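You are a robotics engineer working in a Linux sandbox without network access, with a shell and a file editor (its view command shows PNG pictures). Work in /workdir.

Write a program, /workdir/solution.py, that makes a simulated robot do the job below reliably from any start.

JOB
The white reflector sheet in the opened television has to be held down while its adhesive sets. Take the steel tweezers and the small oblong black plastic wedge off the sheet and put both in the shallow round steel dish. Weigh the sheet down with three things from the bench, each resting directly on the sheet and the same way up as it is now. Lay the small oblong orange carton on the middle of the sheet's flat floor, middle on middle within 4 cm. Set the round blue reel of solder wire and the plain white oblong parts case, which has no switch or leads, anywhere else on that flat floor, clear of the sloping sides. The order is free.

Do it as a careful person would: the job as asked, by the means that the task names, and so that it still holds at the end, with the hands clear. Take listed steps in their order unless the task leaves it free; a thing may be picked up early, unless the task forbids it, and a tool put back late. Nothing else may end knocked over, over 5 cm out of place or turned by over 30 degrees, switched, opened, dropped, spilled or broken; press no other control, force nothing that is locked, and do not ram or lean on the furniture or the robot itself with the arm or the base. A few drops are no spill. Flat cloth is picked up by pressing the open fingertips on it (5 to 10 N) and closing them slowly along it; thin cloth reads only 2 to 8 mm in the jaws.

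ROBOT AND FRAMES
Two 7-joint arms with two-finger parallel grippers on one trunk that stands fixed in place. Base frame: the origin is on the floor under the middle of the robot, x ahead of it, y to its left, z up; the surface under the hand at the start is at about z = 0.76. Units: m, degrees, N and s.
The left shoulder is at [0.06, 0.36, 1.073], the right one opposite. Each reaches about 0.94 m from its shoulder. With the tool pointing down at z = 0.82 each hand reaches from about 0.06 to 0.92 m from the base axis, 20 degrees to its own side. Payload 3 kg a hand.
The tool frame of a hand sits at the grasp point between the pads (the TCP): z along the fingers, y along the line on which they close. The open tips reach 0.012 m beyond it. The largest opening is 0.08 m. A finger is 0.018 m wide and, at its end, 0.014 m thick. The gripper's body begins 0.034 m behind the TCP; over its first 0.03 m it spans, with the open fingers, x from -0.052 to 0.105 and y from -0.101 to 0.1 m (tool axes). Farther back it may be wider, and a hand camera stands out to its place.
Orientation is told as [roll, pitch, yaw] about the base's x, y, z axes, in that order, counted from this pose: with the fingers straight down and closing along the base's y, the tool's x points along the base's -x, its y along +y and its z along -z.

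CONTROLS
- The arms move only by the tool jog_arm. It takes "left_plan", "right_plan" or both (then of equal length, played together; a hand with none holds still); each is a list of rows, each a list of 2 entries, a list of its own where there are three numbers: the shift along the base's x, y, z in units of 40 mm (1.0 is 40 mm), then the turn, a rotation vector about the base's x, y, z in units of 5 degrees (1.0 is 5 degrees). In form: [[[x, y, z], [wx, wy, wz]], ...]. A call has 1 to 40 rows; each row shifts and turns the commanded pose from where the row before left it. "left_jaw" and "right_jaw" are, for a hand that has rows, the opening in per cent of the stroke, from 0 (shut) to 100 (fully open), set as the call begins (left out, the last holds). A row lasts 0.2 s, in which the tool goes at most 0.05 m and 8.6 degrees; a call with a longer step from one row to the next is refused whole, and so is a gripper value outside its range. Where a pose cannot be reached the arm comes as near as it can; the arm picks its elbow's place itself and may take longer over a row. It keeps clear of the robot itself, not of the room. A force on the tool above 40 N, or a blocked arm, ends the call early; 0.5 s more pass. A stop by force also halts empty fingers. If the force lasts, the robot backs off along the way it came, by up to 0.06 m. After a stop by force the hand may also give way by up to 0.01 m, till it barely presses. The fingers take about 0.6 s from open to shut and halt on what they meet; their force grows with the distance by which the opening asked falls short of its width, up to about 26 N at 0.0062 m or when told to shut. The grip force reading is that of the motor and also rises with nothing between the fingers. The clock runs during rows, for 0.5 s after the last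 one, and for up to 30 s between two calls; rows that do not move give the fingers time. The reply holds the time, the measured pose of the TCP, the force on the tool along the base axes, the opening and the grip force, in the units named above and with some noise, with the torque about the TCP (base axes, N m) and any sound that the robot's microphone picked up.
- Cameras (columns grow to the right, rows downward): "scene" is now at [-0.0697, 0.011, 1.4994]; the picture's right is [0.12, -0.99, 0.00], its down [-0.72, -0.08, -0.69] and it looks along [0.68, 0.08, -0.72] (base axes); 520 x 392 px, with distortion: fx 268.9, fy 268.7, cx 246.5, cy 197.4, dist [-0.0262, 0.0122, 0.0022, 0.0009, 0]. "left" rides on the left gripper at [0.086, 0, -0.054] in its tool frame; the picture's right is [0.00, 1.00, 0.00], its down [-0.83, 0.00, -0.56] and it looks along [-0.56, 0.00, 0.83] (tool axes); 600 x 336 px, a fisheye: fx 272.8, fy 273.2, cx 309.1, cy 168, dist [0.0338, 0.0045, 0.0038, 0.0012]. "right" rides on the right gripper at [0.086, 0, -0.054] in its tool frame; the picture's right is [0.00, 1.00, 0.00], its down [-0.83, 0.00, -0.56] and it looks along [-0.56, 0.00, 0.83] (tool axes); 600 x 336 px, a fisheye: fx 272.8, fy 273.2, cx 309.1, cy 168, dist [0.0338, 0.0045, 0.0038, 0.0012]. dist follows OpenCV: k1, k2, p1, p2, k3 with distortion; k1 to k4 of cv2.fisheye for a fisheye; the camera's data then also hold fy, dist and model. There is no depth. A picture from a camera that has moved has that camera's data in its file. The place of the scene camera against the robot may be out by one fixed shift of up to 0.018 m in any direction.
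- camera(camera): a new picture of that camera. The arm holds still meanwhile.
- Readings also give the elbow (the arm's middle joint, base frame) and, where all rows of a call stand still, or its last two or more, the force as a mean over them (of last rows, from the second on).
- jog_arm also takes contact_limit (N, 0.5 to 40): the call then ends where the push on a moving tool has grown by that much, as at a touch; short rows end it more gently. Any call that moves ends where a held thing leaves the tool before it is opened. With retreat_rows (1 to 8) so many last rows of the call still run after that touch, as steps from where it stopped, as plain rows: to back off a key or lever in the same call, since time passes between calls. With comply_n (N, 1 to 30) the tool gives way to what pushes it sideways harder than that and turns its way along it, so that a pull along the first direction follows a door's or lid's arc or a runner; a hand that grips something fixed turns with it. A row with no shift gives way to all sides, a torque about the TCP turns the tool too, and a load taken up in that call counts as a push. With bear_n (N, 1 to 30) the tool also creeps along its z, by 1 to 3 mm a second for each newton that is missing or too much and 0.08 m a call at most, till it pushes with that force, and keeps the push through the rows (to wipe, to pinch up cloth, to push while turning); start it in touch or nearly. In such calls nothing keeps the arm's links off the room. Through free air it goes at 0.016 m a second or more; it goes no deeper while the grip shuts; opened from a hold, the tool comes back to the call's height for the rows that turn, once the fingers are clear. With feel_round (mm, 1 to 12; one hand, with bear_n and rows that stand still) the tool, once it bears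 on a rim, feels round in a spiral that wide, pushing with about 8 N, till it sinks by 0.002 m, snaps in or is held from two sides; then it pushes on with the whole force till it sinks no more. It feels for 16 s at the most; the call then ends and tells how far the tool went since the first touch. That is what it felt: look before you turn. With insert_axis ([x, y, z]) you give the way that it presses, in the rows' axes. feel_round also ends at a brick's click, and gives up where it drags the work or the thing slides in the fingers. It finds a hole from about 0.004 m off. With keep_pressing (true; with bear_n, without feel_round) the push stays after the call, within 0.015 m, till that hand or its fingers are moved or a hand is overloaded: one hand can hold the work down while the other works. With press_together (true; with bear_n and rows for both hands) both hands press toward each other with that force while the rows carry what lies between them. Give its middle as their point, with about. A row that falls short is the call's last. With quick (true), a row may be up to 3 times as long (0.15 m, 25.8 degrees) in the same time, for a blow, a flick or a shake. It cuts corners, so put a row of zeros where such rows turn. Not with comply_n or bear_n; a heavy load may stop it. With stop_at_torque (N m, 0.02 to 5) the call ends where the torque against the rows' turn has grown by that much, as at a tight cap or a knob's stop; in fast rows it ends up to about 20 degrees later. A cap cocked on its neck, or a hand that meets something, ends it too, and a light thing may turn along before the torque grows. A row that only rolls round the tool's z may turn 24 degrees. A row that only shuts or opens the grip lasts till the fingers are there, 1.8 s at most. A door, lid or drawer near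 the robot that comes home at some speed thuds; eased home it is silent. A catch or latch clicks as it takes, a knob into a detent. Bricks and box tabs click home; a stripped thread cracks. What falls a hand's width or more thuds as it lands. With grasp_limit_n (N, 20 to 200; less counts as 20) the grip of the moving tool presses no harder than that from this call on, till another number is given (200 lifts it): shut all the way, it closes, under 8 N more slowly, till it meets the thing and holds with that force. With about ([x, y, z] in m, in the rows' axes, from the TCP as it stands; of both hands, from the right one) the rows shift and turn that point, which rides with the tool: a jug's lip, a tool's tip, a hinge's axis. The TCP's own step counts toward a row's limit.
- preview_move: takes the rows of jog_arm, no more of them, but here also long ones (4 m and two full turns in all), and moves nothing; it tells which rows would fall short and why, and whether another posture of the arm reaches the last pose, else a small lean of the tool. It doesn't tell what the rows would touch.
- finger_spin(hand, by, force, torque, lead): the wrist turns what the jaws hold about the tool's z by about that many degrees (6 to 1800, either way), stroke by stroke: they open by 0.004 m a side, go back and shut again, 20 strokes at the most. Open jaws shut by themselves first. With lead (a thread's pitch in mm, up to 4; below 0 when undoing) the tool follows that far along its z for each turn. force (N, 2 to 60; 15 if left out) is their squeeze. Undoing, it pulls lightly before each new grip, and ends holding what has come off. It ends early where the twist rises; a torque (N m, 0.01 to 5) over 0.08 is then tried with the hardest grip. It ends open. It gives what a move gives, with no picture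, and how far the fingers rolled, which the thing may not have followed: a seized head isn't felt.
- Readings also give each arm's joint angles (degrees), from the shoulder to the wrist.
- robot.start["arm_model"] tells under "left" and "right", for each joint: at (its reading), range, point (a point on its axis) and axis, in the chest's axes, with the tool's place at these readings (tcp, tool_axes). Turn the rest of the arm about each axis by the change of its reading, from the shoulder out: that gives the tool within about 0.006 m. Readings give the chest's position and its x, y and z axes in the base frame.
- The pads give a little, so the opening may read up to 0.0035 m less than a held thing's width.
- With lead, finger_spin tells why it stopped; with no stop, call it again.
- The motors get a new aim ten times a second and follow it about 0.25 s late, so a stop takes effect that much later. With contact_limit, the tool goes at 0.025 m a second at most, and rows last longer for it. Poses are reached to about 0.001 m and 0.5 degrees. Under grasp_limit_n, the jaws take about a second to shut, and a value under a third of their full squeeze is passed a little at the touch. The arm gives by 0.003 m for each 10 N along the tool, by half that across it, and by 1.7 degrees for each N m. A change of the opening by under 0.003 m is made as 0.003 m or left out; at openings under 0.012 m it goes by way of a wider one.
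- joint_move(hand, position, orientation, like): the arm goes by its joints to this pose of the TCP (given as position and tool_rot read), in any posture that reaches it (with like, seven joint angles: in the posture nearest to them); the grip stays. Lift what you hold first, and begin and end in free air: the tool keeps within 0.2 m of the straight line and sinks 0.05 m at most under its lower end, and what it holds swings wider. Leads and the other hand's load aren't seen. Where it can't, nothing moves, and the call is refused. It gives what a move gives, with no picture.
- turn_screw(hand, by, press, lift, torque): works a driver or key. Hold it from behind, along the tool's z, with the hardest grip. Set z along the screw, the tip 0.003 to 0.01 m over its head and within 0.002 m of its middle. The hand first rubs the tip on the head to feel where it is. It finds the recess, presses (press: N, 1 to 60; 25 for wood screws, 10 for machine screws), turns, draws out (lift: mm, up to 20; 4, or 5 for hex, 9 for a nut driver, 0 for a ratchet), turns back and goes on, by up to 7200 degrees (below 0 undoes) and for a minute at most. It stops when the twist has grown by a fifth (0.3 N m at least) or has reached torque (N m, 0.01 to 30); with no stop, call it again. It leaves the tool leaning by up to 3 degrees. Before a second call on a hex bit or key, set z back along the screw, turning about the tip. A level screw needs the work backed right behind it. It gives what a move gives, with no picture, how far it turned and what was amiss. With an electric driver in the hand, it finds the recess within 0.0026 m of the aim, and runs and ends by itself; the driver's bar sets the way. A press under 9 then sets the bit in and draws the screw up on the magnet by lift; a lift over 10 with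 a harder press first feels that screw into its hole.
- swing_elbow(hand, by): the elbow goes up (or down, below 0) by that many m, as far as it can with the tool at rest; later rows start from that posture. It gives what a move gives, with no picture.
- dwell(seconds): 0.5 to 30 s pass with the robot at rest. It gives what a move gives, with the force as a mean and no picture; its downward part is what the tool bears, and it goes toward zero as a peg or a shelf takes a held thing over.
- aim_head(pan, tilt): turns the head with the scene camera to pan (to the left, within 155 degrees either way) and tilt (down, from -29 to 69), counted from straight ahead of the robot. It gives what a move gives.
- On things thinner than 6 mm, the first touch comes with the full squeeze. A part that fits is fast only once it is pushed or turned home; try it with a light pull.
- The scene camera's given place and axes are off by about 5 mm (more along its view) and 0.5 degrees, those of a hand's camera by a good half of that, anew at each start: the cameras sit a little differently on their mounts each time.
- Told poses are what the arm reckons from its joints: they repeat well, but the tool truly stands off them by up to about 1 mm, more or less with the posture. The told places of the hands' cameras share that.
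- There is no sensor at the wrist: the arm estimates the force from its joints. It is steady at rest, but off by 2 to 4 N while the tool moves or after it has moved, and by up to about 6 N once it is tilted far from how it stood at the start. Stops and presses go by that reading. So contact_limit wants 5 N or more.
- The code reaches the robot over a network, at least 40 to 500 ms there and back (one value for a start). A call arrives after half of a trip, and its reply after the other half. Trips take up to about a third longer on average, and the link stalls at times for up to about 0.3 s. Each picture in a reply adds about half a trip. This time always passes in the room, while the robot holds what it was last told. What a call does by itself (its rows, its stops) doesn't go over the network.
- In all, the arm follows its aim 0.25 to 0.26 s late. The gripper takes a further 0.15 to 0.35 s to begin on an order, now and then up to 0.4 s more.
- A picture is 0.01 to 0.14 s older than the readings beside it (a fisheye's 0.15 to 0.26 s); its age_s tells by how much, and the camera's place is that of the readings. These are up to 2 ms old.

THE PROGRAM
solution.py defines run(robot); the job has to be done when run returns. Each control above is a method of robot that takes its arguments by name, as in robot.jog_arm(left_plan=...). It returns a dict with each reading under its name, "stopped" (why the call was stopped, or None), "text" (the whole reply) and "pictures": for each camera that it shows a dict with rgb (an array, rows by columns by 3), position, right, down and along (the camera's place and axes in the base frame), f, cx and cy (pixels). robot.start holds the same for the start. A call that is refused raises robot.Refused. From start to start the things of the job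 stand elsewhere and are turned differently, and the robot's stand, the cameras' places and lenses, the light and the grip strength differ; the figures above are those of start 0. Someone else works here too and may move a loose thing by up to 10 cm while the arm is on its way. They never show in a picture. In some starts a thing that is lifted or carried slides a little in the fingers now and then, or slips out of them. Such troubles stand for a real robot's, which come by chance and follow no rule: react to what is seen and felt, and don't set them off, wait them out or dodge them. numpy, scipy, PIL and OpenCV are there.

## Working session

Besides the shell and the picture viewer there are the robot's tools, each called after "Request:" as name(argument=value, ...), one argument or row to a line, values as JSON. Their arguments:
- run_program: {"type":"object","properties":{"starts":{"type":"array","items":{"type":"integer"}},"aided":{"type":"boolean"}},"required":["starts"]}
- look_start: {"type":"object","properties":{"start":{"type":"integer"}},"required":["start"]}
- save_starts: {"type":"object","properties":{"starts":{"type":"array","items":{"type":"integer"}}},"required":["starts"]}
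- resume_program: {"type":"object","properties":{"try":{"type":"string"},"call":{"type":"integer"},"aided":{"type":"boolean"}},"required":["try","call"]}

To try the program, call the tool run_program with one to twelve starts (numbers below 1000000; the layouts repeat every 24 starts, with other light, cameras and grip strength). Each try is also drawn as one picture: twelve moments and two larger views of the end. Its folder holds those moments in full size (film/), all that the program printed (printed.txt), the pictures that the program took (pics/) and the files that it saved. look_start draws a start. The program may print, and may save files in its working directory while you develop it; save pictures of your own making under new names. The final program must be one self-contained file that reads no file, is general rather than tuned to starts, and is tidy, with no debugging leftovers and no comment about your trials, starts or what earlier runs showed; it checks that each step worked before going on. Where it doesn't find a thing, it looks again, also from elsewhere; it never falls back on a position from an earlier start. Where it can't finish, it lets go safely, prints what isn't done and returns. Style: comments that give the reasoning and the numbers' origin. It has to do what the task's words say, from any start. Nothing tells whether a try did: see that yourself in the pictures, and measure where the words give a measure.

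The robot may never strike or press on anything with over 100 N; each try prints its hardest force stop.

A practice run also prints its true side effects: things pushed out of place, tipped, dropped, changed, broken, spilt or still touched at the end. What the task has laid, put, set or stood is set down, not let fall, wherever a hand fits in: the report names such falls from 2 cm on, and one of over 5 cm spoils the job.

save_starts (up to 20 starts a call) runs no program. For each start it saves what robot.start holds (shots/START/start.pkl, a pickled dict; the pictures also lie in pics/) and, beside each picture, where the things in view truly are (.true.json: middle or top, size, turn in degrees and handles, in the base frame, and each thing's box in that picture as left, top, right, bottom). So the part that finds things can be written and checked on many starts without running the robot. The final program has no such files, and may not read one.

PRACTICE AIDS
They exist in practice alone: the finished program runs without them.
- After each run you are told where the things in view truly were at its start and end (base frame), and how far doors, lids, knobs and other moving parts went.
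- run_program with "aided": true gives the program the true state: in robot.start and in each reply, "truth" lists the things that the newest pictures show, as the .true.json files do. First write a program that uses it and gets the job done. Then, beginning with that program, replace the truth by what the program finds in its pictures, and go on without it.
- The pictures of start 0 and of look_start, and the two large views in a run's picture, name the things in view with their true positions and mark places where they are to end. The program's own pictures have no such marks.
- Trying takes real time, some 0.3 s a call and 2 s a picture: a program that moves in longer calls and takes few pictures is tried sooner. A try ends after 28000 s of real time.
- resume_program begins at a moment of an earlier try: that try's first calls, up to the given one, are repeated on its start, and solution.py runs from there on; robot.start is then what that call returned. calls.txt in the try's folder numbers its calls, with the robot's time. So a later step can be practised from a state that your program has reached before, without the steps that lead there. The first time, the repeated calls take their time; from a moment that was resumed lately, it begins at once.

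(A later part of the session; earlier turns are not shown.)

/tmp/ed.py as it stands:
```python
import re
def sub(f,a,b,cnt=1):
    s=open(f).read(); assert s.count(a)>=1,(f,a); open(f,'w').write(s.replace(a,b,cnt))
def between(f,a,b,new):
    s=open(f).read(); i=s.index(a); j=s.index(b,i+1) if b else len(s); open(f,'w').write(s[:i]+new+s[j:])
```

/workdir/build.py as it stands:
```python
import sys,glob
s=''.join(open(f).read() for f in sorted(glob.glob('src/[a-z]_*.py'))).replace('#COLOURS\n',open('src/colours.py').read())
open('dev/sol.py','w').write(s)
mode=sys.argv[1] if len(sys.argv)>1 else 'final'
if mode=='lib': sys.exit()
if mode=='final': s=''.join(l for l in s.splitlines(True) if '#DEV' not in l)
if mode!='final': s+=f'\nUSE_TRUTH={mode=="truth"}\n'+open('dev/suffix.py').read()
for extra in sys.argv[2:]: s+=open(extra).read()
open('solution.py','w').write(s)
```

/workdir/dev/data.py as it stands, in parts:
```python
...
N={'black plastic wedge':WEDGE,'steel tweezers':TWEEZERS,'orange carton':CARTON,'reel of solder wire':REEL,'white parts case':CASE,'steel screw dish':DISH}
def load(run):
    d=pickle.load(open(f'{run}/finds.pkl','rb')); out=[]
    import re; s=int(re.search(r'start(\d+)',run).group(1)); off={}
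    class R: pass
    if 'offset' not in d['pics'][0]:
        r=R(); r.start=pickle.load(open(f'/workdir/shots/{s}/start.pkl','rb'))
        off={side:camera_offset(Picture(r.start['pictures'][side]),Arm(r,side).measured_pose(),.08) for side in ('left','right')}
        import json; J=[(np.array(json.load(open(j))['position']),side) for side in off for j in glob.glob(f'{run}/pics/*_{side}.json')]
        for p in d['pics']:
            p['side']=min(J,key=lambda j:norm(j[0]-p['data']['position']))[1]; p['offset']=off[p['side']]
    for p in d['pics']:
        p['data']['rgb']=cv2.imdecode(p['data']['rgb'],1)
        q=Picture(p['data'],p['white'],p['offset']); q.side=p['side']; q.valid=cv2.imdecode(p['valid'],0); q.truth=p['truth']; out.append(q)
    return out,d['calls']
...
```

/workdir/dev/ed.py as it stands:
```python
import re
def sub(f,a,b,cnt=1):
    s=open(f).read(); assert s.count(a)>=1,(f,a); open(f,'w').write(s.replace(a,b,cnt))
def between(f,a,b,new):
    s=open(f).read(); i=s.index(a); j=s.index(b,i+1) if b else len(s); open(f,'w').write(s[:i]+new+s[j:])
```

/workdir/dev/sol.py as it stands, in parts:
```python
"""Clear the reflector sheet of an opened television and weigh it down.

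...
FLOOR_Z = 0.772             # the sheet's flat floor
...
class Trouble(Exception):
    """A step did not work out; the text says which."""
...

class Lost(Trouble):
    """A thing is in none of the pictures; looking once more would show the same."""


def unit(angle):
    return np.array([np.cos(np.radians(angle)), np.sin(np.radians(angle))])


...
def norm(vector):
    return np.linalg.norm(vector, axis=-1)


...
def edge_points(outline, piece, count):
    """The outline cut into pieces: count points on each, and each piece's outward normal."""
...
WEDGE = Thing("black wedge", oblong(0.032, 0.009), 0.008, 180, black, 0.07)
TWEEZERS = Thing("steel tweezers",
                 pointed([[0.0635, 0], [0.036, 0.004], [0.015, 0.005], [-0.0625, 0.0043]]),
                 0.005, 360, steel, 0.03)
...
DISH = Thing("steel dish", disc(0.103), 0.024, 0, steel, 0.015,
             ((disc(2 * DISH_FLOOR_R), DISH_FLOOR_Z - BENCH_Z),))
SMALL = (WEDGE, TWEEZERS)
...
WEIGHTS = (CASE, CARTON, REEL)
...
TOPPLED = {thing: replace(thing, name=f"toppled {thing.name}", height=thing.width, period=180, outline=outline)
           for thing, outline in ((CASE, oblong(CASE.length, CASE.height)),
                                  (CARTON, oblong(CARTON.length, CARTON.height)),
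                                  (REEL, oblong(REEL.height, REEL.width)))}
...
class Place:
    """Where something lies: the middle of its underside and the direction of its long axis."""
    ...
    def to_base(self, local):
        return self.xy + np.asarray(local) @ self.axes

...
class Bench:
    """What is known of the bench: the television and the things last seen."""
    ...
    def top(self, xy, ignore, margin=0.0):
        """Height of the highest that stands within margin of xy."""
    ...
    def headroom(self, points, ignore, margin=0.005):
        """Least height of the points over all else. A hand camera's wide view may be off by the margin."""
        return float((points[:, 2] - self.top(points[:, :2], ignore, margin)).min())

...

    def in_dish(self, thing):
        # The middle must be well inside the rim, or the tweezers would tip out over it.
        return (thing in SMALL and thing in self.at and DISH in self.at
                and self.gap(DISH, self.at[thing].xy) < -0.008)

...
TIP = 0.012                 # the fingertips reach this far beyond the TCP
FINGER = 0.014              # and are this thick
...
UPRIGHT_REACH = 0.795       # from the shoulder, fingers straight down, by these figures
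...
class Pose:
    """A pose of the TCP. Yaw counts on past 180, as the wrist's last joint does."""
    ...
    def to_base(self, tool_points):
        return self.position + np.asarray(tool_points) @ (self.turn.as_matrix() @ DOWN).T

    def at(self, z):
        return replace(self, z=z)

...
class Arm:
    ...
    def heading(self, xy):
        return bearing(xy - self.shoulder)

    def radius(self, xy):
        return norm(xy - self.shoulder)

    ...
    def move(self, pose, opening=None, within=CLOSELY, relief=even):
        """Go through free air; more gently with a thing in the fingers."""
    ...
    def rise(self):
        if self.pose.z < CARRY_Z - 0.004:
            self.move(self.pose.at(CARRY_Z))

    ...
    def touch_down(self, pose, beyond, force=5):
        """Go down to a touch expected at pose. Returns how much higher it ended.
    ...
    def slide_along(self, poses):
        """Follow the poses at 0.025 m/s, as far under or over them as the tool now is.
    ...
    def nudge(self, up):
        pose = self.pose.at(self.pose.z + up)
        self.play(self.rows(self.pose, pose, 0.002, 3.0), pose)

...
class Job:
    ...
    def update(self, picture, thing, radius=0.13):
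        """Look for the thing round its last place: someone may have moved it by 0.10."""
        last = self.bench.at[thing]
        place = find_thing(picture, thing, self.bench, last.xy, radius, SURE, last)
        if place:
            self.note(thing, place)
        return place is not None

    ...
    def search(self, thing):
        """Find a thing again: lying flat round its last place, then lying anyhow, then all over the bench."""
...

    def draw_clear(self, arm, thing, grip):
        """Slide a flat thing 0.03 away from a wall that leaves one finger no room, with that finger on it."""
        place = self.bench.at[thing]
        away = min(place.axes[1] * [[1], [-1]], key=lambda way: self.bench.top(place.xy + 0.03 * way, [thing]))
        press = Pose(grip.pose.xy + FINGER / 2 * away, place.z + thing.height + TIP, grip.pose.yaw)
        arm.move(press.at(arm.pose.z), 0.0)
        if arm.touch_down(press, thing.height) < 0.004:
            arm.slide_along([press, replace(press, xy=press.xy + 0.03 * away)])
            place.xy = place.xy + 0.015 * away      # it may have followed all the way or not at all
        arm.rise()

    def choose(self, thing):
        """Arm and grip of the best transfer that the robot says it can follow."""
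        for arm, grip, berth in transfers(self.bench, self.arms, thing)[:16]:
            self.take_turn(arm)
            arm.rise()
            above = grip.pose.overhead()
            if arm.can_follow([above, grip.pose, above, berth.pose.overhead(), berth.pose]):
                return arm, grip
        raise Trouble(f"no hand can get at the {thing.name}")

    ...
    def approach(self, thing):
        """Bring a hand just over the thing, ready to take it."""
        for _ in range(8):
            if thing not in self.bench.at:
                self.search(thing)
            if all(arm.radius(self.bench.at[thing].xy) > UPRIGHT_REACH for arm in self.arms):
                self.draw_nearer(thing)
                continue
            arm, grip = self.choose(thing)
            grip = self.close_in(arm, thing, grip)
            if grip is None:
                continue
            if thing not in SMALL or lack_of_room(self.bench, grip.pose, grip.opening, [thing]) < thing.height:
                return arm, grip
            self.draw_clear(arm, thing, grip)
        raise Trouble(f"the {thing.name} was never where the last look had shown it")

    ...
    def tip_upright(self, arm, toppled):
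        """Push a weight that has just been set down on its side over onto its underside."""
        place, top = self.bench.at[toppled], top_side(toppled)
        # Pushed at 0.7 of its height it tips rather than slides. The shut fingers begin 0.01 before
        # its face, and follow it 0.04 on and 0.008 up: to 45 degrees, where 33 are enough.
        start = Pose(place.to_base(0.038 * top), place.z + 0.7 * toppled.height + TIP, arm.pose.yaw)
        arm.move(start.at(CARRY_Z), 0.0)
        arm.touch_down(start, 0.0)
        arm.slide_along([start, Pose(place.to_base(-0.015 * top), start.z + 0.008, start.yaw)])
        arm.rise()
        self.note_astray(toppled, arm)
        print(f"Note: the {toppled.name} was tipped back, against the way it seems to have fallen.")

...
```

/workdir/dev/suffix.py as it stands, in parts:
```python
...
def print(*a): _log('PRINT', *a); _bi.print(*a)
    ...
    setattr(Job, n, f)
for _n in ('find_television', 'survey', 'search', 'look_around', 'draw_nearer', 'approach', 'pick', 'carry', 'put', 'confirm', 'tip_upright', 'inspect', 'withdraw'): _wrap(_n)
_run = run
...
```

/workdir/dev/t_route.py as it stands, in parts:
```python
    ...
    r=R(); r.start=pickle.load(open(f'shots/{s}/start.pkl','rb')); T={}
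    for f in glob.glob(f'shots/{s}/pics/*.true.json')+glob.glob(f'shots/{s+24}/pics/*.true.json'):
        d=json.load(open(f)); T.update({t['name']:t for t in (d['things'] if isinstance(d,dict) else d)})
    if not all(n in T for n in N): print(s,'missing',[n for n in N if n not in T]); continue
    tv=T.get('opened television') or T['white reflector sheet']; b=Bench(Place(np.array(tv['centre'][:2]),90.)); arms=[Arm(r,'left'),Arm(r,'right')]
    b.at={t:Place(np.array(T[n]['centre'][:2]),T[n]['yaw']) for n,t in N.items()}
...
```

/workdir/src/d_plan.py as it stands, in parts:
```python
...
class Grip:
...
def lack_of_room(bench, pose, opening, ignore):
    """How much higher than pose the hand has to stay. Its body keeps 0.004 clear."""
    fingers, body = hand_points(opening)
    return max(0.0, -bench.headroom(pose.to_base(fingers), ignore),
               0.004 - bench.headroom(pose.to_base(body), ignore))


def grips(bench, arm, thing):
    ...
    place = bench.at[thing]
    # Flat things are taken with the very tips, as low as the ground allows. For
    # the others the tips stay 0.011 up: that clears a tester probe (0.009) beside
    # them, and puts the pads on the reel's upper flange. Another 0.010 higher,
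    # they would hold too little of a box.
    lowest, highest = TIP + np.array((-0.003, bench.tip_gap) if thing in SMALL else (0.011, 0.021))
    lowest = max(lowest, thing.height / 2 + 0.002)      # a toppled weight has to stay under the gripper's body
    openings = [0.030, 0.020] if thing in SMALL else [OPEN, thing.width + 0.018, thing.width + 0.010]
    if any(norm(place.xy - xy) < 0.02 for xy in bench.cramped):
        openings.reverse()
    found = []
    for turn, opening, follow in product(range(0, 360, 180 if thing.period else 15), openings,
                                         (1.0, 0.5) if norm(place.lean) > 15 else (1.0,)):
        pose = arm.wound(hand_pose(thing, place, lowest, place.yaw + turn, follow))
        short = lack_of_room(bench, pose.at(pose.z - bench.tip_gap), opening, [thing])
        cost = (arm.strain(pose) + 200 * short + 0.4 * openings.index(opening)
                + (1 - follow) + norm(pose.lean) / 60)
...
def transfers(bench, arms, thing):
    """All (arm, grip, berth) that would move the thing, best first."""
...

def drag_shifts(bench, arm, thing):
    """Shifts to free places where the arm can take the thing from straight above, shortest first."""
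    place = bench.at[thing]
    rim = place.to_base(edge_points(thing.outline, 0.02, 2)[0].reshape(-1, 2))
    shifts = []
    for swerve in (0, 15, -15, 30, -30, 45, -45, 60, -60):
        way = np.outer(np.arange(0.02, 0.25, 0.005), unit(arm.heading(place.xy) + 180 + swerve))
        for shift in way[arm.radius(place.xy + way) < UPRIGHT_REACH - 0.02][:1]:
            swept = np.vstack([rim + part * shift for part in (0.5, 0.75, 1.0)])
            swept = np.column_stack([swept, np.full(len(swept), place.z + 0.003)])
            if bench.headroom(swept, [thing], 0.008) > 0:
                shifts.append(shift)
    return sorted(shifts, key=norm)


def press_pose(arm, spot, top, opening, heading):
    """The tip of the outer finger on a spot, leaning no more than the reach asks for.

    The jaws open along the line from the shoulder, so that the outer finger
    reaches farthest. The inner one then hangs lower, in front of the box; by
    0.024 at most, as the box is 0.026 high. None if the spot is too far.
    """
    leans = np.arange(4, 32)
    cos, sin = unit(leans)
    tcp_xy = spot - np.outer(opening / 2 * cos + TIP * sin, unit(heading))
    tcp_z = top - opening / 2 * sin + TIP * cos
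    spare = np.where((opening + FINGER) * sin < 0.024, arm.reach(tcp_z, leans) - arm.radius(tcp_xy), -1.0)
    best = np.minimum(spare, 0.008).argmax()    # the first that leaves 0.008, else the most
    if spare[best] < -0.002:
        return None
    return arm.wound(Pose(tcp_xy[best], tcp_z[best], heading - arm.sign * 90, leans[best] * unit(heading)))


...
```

```bash
cd /workdir && cat > dev/brief.py <<'E'
# brief.py RUN t0 t1 : compact log
import sys,re
for l in open(f'runs/{sys.argv[1].replace("_","_start")}/log.txt'):
    try: t=float(l.split()[0])
    except Exception: continue
    if not float(sys.argv[2])<=t<=float(sys.argv[3]): continue
    l=l.rstrip(); m=re.search(r"jog (\w)\w+ (\d+) \{(.*?)\} \[(.*?)\] \[(.*?)\] F \[(.*?)\] w (\S+) q \[.*?\](.*)",l)
    if m:
        if len(sys.argv)>4 and not m[8].strip() and 'contact' not in m[3] and "w': 0.0" not in m[3]: continue
        if m[2]=='2' and not m[3] and not m[8].strip(): continue
        st='' if not m[8].strip() else ('OVER' if 'passed' in m[8] else 'touch' if 'changed' in m[8] else m[8][:60])
        print(t,m[1],m[2],re.sub(r"'|\w+_|: ",'',m[3]),m[4].replace('0.','.').replace(',',''),'|',*[round(float(x)) for x in m[5].split(',')],'w',m[7],st)
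    elif ' FIND ' in l:
        if len(sys.argv)<=4: print(t,re.sub(r' r 0.\d+| \d+\.\ds$|of solder wire |orange |white parts ','',l.split('FIND ')[1]))
    elif 'Grip(' in l: print(t,'grip',*re.findall(r'opening=[\d.]{,5}|cost=\D*[\d.]{,4}',l))
    elif not re.search('EDGE|->|APPROACH|PICK|CARRY',l): print(l.strip()[:110])
E
python3 dev/brief.py 027_58 195 290 s; grep "FIND orange" runs/027_start58/log.txt | sed -n '8,9p;14p' | cut -c1-150; sed -n 180p runs/027_start58/log.txt | cut -c150-; echo; python3 dev/brief.py 027_58 440 545 s; grep -E "FIND (reel|white)" runs/027_start58/log.txt | tail -7 | cut -c1-160
```

```text
205.3 grip opening=0.08 cost=np.float64
206.6 l 8 limit10 .6522 .3524 .8257 | 0 0 -90 w 0.0799 OVER
206.6 PRINT Note: the fingers met something on their way down to the orange carton.
207.6 SEARCH orange carton
207.6 LOOK_AROUND orange carton
222.8 grip opening=0.05 cost=np.float64
225.0 l 8 limit10 .6542 .3549 .8011 | 0 0 -90 w 0.0488 
226.5 l 9 limit7 .6546 .3548 .8005 | 0 0 -90 w 0.0492 touch
228.7 l 5 jaw0.0 .6536 .3549 .8004 | 0 0 -90 w 0.0 
230.8 PRINT Note: the fingers did not shut on the orange carton.
232.0 SEARCH orange carton
232.0 LOOK_AROUND orange carton
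247.3 grip opening=0.05 cost=np.float64
249.4 l 8 limit10 .6512 .3562 .8078 | 0 0 -89 w 0.0498 OVER
249.4 PRINT Note: the fingers met something on their way down to the orange carton.
250.7 SEARCH orange carton
250.7 LOOK_AROUND orange carton
266.0 grip opening=0.05 cost=np.float64
268.3 l 8 limit10 .6522 .356 .8091 | 0 0 -90 w 0.0502 touch
268.3 PRINT Note: the fingers met something on their way down to the orange carton.
269.6 SEARCH orange carton
269.6 LOOK_AROUND orange carton
284.9 grip opening=0.05 cost=np.float64
287.1 l 8 limit10 .6523 .3561 .8082 | 0 0 -89 w 0.0495 touch
287.1 PRINT Note: the fingers met something on their way down to the orange carton.
 200.5 FIND orange carton pic 19 r 0.13 [0.6522 0.3554] 90 s=0.88 err=[ 0.2 -3.6] true ([0.652, 0.359, 0.775], -89.0, 0) 0.4s
 203.2 FIND orange carton pic 20 r 0.13 [0.6519 0.3549] 90 s=0.87 err=[-0.1 -4.1] true ([0.652, 0.359, 0.775], -89.0, 0) 0.4s
 242.9 FIND orange carton pic 25 r 0.13 [0.652 0.356] 91 s=0.89 err=[-0. -3.] true ([0.652, 0.359, 0.775], -89.0, 0) 0.4s
 stopped in row 4 (left hand): the force on the tool passed its limit at 40 N (the readings are from after the stop); the commanded pose is now the measured one 

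448.8 grip opening=0.05 cost=np.float64
450.3 l 8 limit10 .6524 .3545 .8257 | 0 0 -90 w 0.0495 touch
450.3 PRINT Note: the fingers met something on their way down to the orange carton.
451.4 SEARCH orange carton
451.4 LOOK_AROUND orange carton
466.4 grip opening=0.05 cost=np.float64
467.9 l 8 limit10 .652 .3555 .8255 | 0 0 -90 w 0.0495 touch
467.9 PRINT Note: the fingers met something on their way down to the orange carton.
468.9 SEARCH orange carton
468.9 LOOK_AROUND orange carton
484.6 grip opening=0.05 cost=np.float64
486.0 l 8 limit10 .6524 .3547 .8256 | 0 0 -90 w 0.0502 OVER
486.0 PRINT Note: the fingers met something on their way down to the orange carton.
487.0 SEARCH orange carton
487.0 LOOK_AROUND orange carton
502.1 grip opening=0.05 cost=np.float64
503.6 l 8 limit10 .6522 .3559 .8263 | 0 0 -90 w 0.0498 touch
503.6 PRINT Note: the fingers met something on their way down to the orange carton.
504.6 SEARCH orange carton
504.6 LOOK_AROUND orange carton
519.8 grip opening=0.05 cost=np.float64
521.1 l 8 limit10 .6517 .3554 .8256 | 0 0 -89 w 0.0498 touch
521.1 PRINT Note: the fingers met something on their way down to the orange carton.
522.1 SEARCH orange carton
522.1 LOOK_AROUND orange carton
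537.4 grip opening=0.05 cost=np.float64
538.9 l 8 limit10 .6523 .3542 .8258 | 0 0 -90 w 0.0498 touch
538.9 PRINT Note: the fingers met something on their way down to the orange carton.
539.9 INSPECT
 411.7 FIND reel of solder wire pic 41 r 0.05 [0.3916 0.142 ] 90 s=0.87 err=[ 0.6 -0. ] true ([0.391, 0.142, 0.785], 65.0, 0) 0.1s
 424.8 FIND reel of solder wire pic 43 r 0.05 [0.3909 0.1426] 0 s=0.87 err=[-0.1  0.6] true ([0.391, 0.142, 0.785], 65.0, 0) 0.1s
 432.6 FIND white parts case pic 45 r 0.05 [0.392 0.535] 94 s=0.86 err=[-1. -0.] true ([0.393, 0.535, 0.786], 94.0, 0) 0.4s
 556.3 FIND reel of solder wire pic 65 r 0.05 none true ([0.464, 0.103, 0.788], 57.0, 173) 0.0s
 558.6 FIND reel of solder wire pic 66 r 0.2 [0.4642 0.1029] 0 s=0.81 err=[ 0.2 -0.1] true ([0.464, 0.103, 0.788], 57.0, 173) 0.1s
 566.6 FIND white parts case pic 68 r 0.05 none true ([0.454, 0.555, 0.788], 88.0, 2) 0.4s
 569.2 FIND white parts case pic 69 r 0.2 [0.4535 0.5557] 88 s=0.84 err=[-0.5  0.7] true ([0.454, 0.555, 0.788], 88.0, 2) 1.0s
```

```bash
cd /workdir && cat > /tmp/e3.py <<'E'
import sys; sys.path.insert(0,'dev')
from ed import *
A,B,C,D,J=['src/'+n+'.py' for n in ('a_model','b_vision','c_arm','d_plan','e_job')]
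sub(A,'''class Lost(Trouble):
    """A thing is in none of the pictures; looking once more would show the same."""''','''class Hopeless(Trouble):
    """Trying once more would end the same way."""''')
sub(J,'Lost','Hopeless',9)
sub(A,'''    def in_dish(self, thing):''','''    def times_cramped(self, thing):
        return sum(norm(self.at[thing].xy - xy) < 0.02 for xy in self.cramped)

    def in_dish(self, thing):''')
sub(D,"if any(norm(place.xy - xy) < 0.02 for xy in bench.cramped):","if bench.times_cramped(thing):")
between(D,'def drag_shifts','def press_pose','''def slides_freely(bench, thing, shift):
    """Whether the thing, slid by shift, gets 0.008 clear of all else and stays so."""
    place = bench.at[thing]
    rim = place.to_base(edge_points(thing.outline, 0.02, 2)[0].reshape(-1, 2))
    swept = np.vstack([rim + part * shift for part in (0.5, 0.75, 1.0)])
    return bench.headroom(np.insert(swept, 2, place.z + 0.003, axis=1), [thing], 0.008) > 0


def clearing_shift(bench, thing, grip):
    """The slide that makes room for a grip, with 0.01 to spare a side; if it can, short and across the thing."""
    def drawback(shift):
        short = lack_of_room(bench, replace(grip.pose, xy=grip.pose.xy + shift), grip.opening + 0.02, [thing])
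        return not slides_freely(bench, thing, shift), max(short, 0.003)

    return min((length * unit(bench.at[thing].yaw + turn)
                for length, turn in product((0.03, 0.06), (90, -90, 45, -45, 135, -135, 0, 180))), key=drawback)


def drag_shifts(bench, arm, thing):
    """Shifts to free places where the arm can take the thing from straight above, shortest first."""
    xy = bench.at[thing].xy
    shifts = []
    for swerve in (0, 15, -15, 30, -30, 45, -45, 60, -60):
        way = np.outer(np.arange(0.02, 0.25, 0.005), unit(arm.heading(xy) + 180 + swerve))
        shifts += list(way[arm.radius(xy + way) < UPRIGHT_REACH - 0.02][:1])
    return sorted((shift for shift in shifts if slides_freely(bench, thing, shift)), key=norm)


''')
between(J,'    def draw_clear','    def choose','''    def draw_clear(self, arm, thing, grip):
        """Slide a thing away from a wall that leaves one finger no room, with the fingertips on its top."""
        place, shift = self.bench.at[thing], clearing_shift(self.bench, thing, grip)
        # The rear fingertip goes on its middle line.
        aside = np.copysign(FINGER / 2, shift @ unit(grip.pose.yaw + 90)) * unit(grip.pose.yaw + 90)
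        press = Pose(grip.pose.xy + aside, place.z + thing.height + TIP, grip.pose.yaw)
        arm.rise()
        arm.move(press.at(arm.pose.z), 0.0)
        if arm.touch_down(press, 0.005) < 0.004:
            if thing not in SMALL:
                arm.nudge(-0.001)       # 3 N more, for the greater weight
            arm.slide_along([press, replace(press, xy=press.xy + shift)])
            place.xy = place.xy + shift / 2     # it may have followed all the way or not at all
        arm.rise()

''')
between(J,'''            if thing not in SMALL or lack_of_room''','''        raise Trouble(f"the {thing.name} was never''','''            # The room is reckoned cautiously, and the last of the way down goes by feel.
            if lack_of_room(self.bench, grip.pose, grip.opening, [thing]) < min(thing.height, 0.008):
                return arm, grip
            if thing in TOPPLED.values():       # drawn by its top, it would roll on to its face
                raise Hopeless(f"the {thing.name} lies too close to a wall for the fingers")
            self.draw_clear(arm, thing, grip)
''')
sub(J,'''            if all(arm.radius(self.bench.at[thing].xy) > UPRIGHT_REACH for arm in self.arms):
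''','''            if self.bench.times_cramped(thing) > 2:
                raise Hopeless(f"something unseen keeps the fingers from the {thing.name}")
            if all(arm.radius(self.bench.at[thing].xy) > UPRIGHT_REACH for arm in self.arms):
''')
between(J,'''        # Pushed at 0.7 of its height''','''        start = Pose(place.to_base(0.038''','''        # Pushed at 0.7 of its height, and upward as that point goes, it tips rather than slides. The
        # shut fingers begin 0.01 before its face and follow it to 45 degrees, where 33 are enough.
''')
sub(J,"start.z + 0.008, start.yaw","start.z + 0.022, start.yaw")
sub('dev/suffix.py',"'tip_upright', ","'tip_upright', 'draw_clear', ")
E
python3 /tmp/e3.py && python3 build.py lib
cat > dev/t_room.py <<'E'
from data import *
import json
class R: pass
for s in range(24):
    r=R(); r.start=pickle.load(open(f'shots/{s}/start.pkl','rb')); T={}
    for f in glob.glob(f'shots/{s}/pics/*.true.json')+glob.glob(f'shots/{s+24}/pics/*.true.json'):
        d=json.load(open(f)); T.update({t['name']:t for t in (d['things'] if isinstance(d,dict) else d)})
    tv=T.get('opened television') or T['white reflector sheet']; b=Bench(Place(np.array(tv['centre'][:2]),90.)); arms=[Arm(r,'left'),Arm(r,'right')]
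    b.at={t:Place(np.array(T[n]['centre'][:2]),T[n]['yaw']) for n,t in N.items()}
    b.at[WEDGE]=Place(b.at[DISH].xy+[.011,0],90,.766); b.at[TWEEZERS]=Place(b.at[DISH].xy+[-.005,-.024],-90,.781,14*unit(-90))
    for th in WEIGHTS:
        tr=transfers(b,arms,th)
        if not tr: b.at[th]=replace(b.floor,z=FLOOR_Z); continue
        arm,g,be=tr[0]; sh=lack_of_room(b,g.pose,g.opening,[th])
        if sh>0 or g.opening<.08: print(s,th.name,round(g.opening,3),round(sh,3),'narrowest, 5 mm off:',round(lack_of_room(b,g.pose,th.width+.02,[th]),3))
        b.at[th]=be.place
E
python3 dev/t_room.py; grep -h "Grip(" runs/01[689]_start*/log.txt runs/021_start*/log.txt runs/027_start{54,65}/log.txt | grep -oE "opening=[0-9.]{3,5}|cost=[^0-9]*(64\()?[0-9.]{3}" | paste - - | sed 's/np.float64(//' | awk -F'cost=' '$2>2.5' | tr '\n' ';'; echo; for s in 54 58; do grep -E "DROPPED|FIND (toppled )?orange" runs/027_start$s/log.txt | sed -n '/DROPPED orange/,+2p' | cut -c1-140; done
```

```text
5 white parts case 0.059 0.004 narrowest, 5 mm off: 0.02
8 white parts case 0.067 0.0 narrowest, 5 mm off: 0.0
12 orange carton 0.05 0.004 narrowest, 5 mm off: 0.016
17 white parts case 0.067 0.0 narrowest, 5 mm off: 0.0
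21 white parts case 0.067 0.0 narrowest, 5 mm off: 0.0
opening=0.059	cost=4.5;opening=0.05	cost=3.6;opening=0.02	cost=2.6;opening=0.03	cost=3.0;opening=0.03	cost=3.0;opening=0.059	cost=3.1;opening=0.03	cost=3.0;opening=0.03	cost=3.0;opening=0.03	cost=3.0;opening=0.03	cost=3.0;opening=0.03	cost=2.7;opening=0.02	cost=2.7;opening=0.02	cost=2.9;opening=0.02	cost=2.9;opening=0.02	cost=3.9;opening=0.02	cost=3.5;opening=0.02	cost=3.4;opening=0.02	cost=3.4;opening=0.03	cost=11.;opening=0.02	cost=11.;opening=0.036	cost=4.6;
 196.3 DROPPED orange carton -0.005 [0.612 0.103] 116
 206.2 FIND toppled orange carton pic 18 r 0.15 [0.6535 0.1077] 89 s=0.86 err=[ 0.5 -1.3] true ([0.653, 0.109, 0.782], 89.0, 90) 0.3s
 211.5 FIND toppled orange carton pic 19 r 0.13 [0.6525 0.1071] 269 s=0.91 err=[-0.5 -1.9] true ([0.653, 0.109, 0.782], 89.0, 90) 0.3s
 190.5 DROPPED orange carton -0.006 [0.612 0.34 ] -42
 194.1 FIND toppled orange carton pic 18 r 0.15 none true ([0.652, 0.359, 0.775], -89.0, 0) 0.3s
 194.1 FIND orange carton pic 18 r 0.2 [0.6522 0.3591] 90 s=0.88 err=[0.2 0.1] true ([0.652, 0.359, 0.775], -89.0, 0) 0.5s
```

```bash
cd /workdir && ls && wc -l src/*.py
```

```text
build.py
dev
pics
runs
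shots
solution.py
solution_v1.py
src
src_016
src_017
src_018
src_020
src_023
start0
  332 src/a_model.py
  400 src/b_vision.py
  250 src/c_arm.py
   32 src/colours.py
  276 src/d_plan.py
  480 src/e_job.py
 1770 total
```

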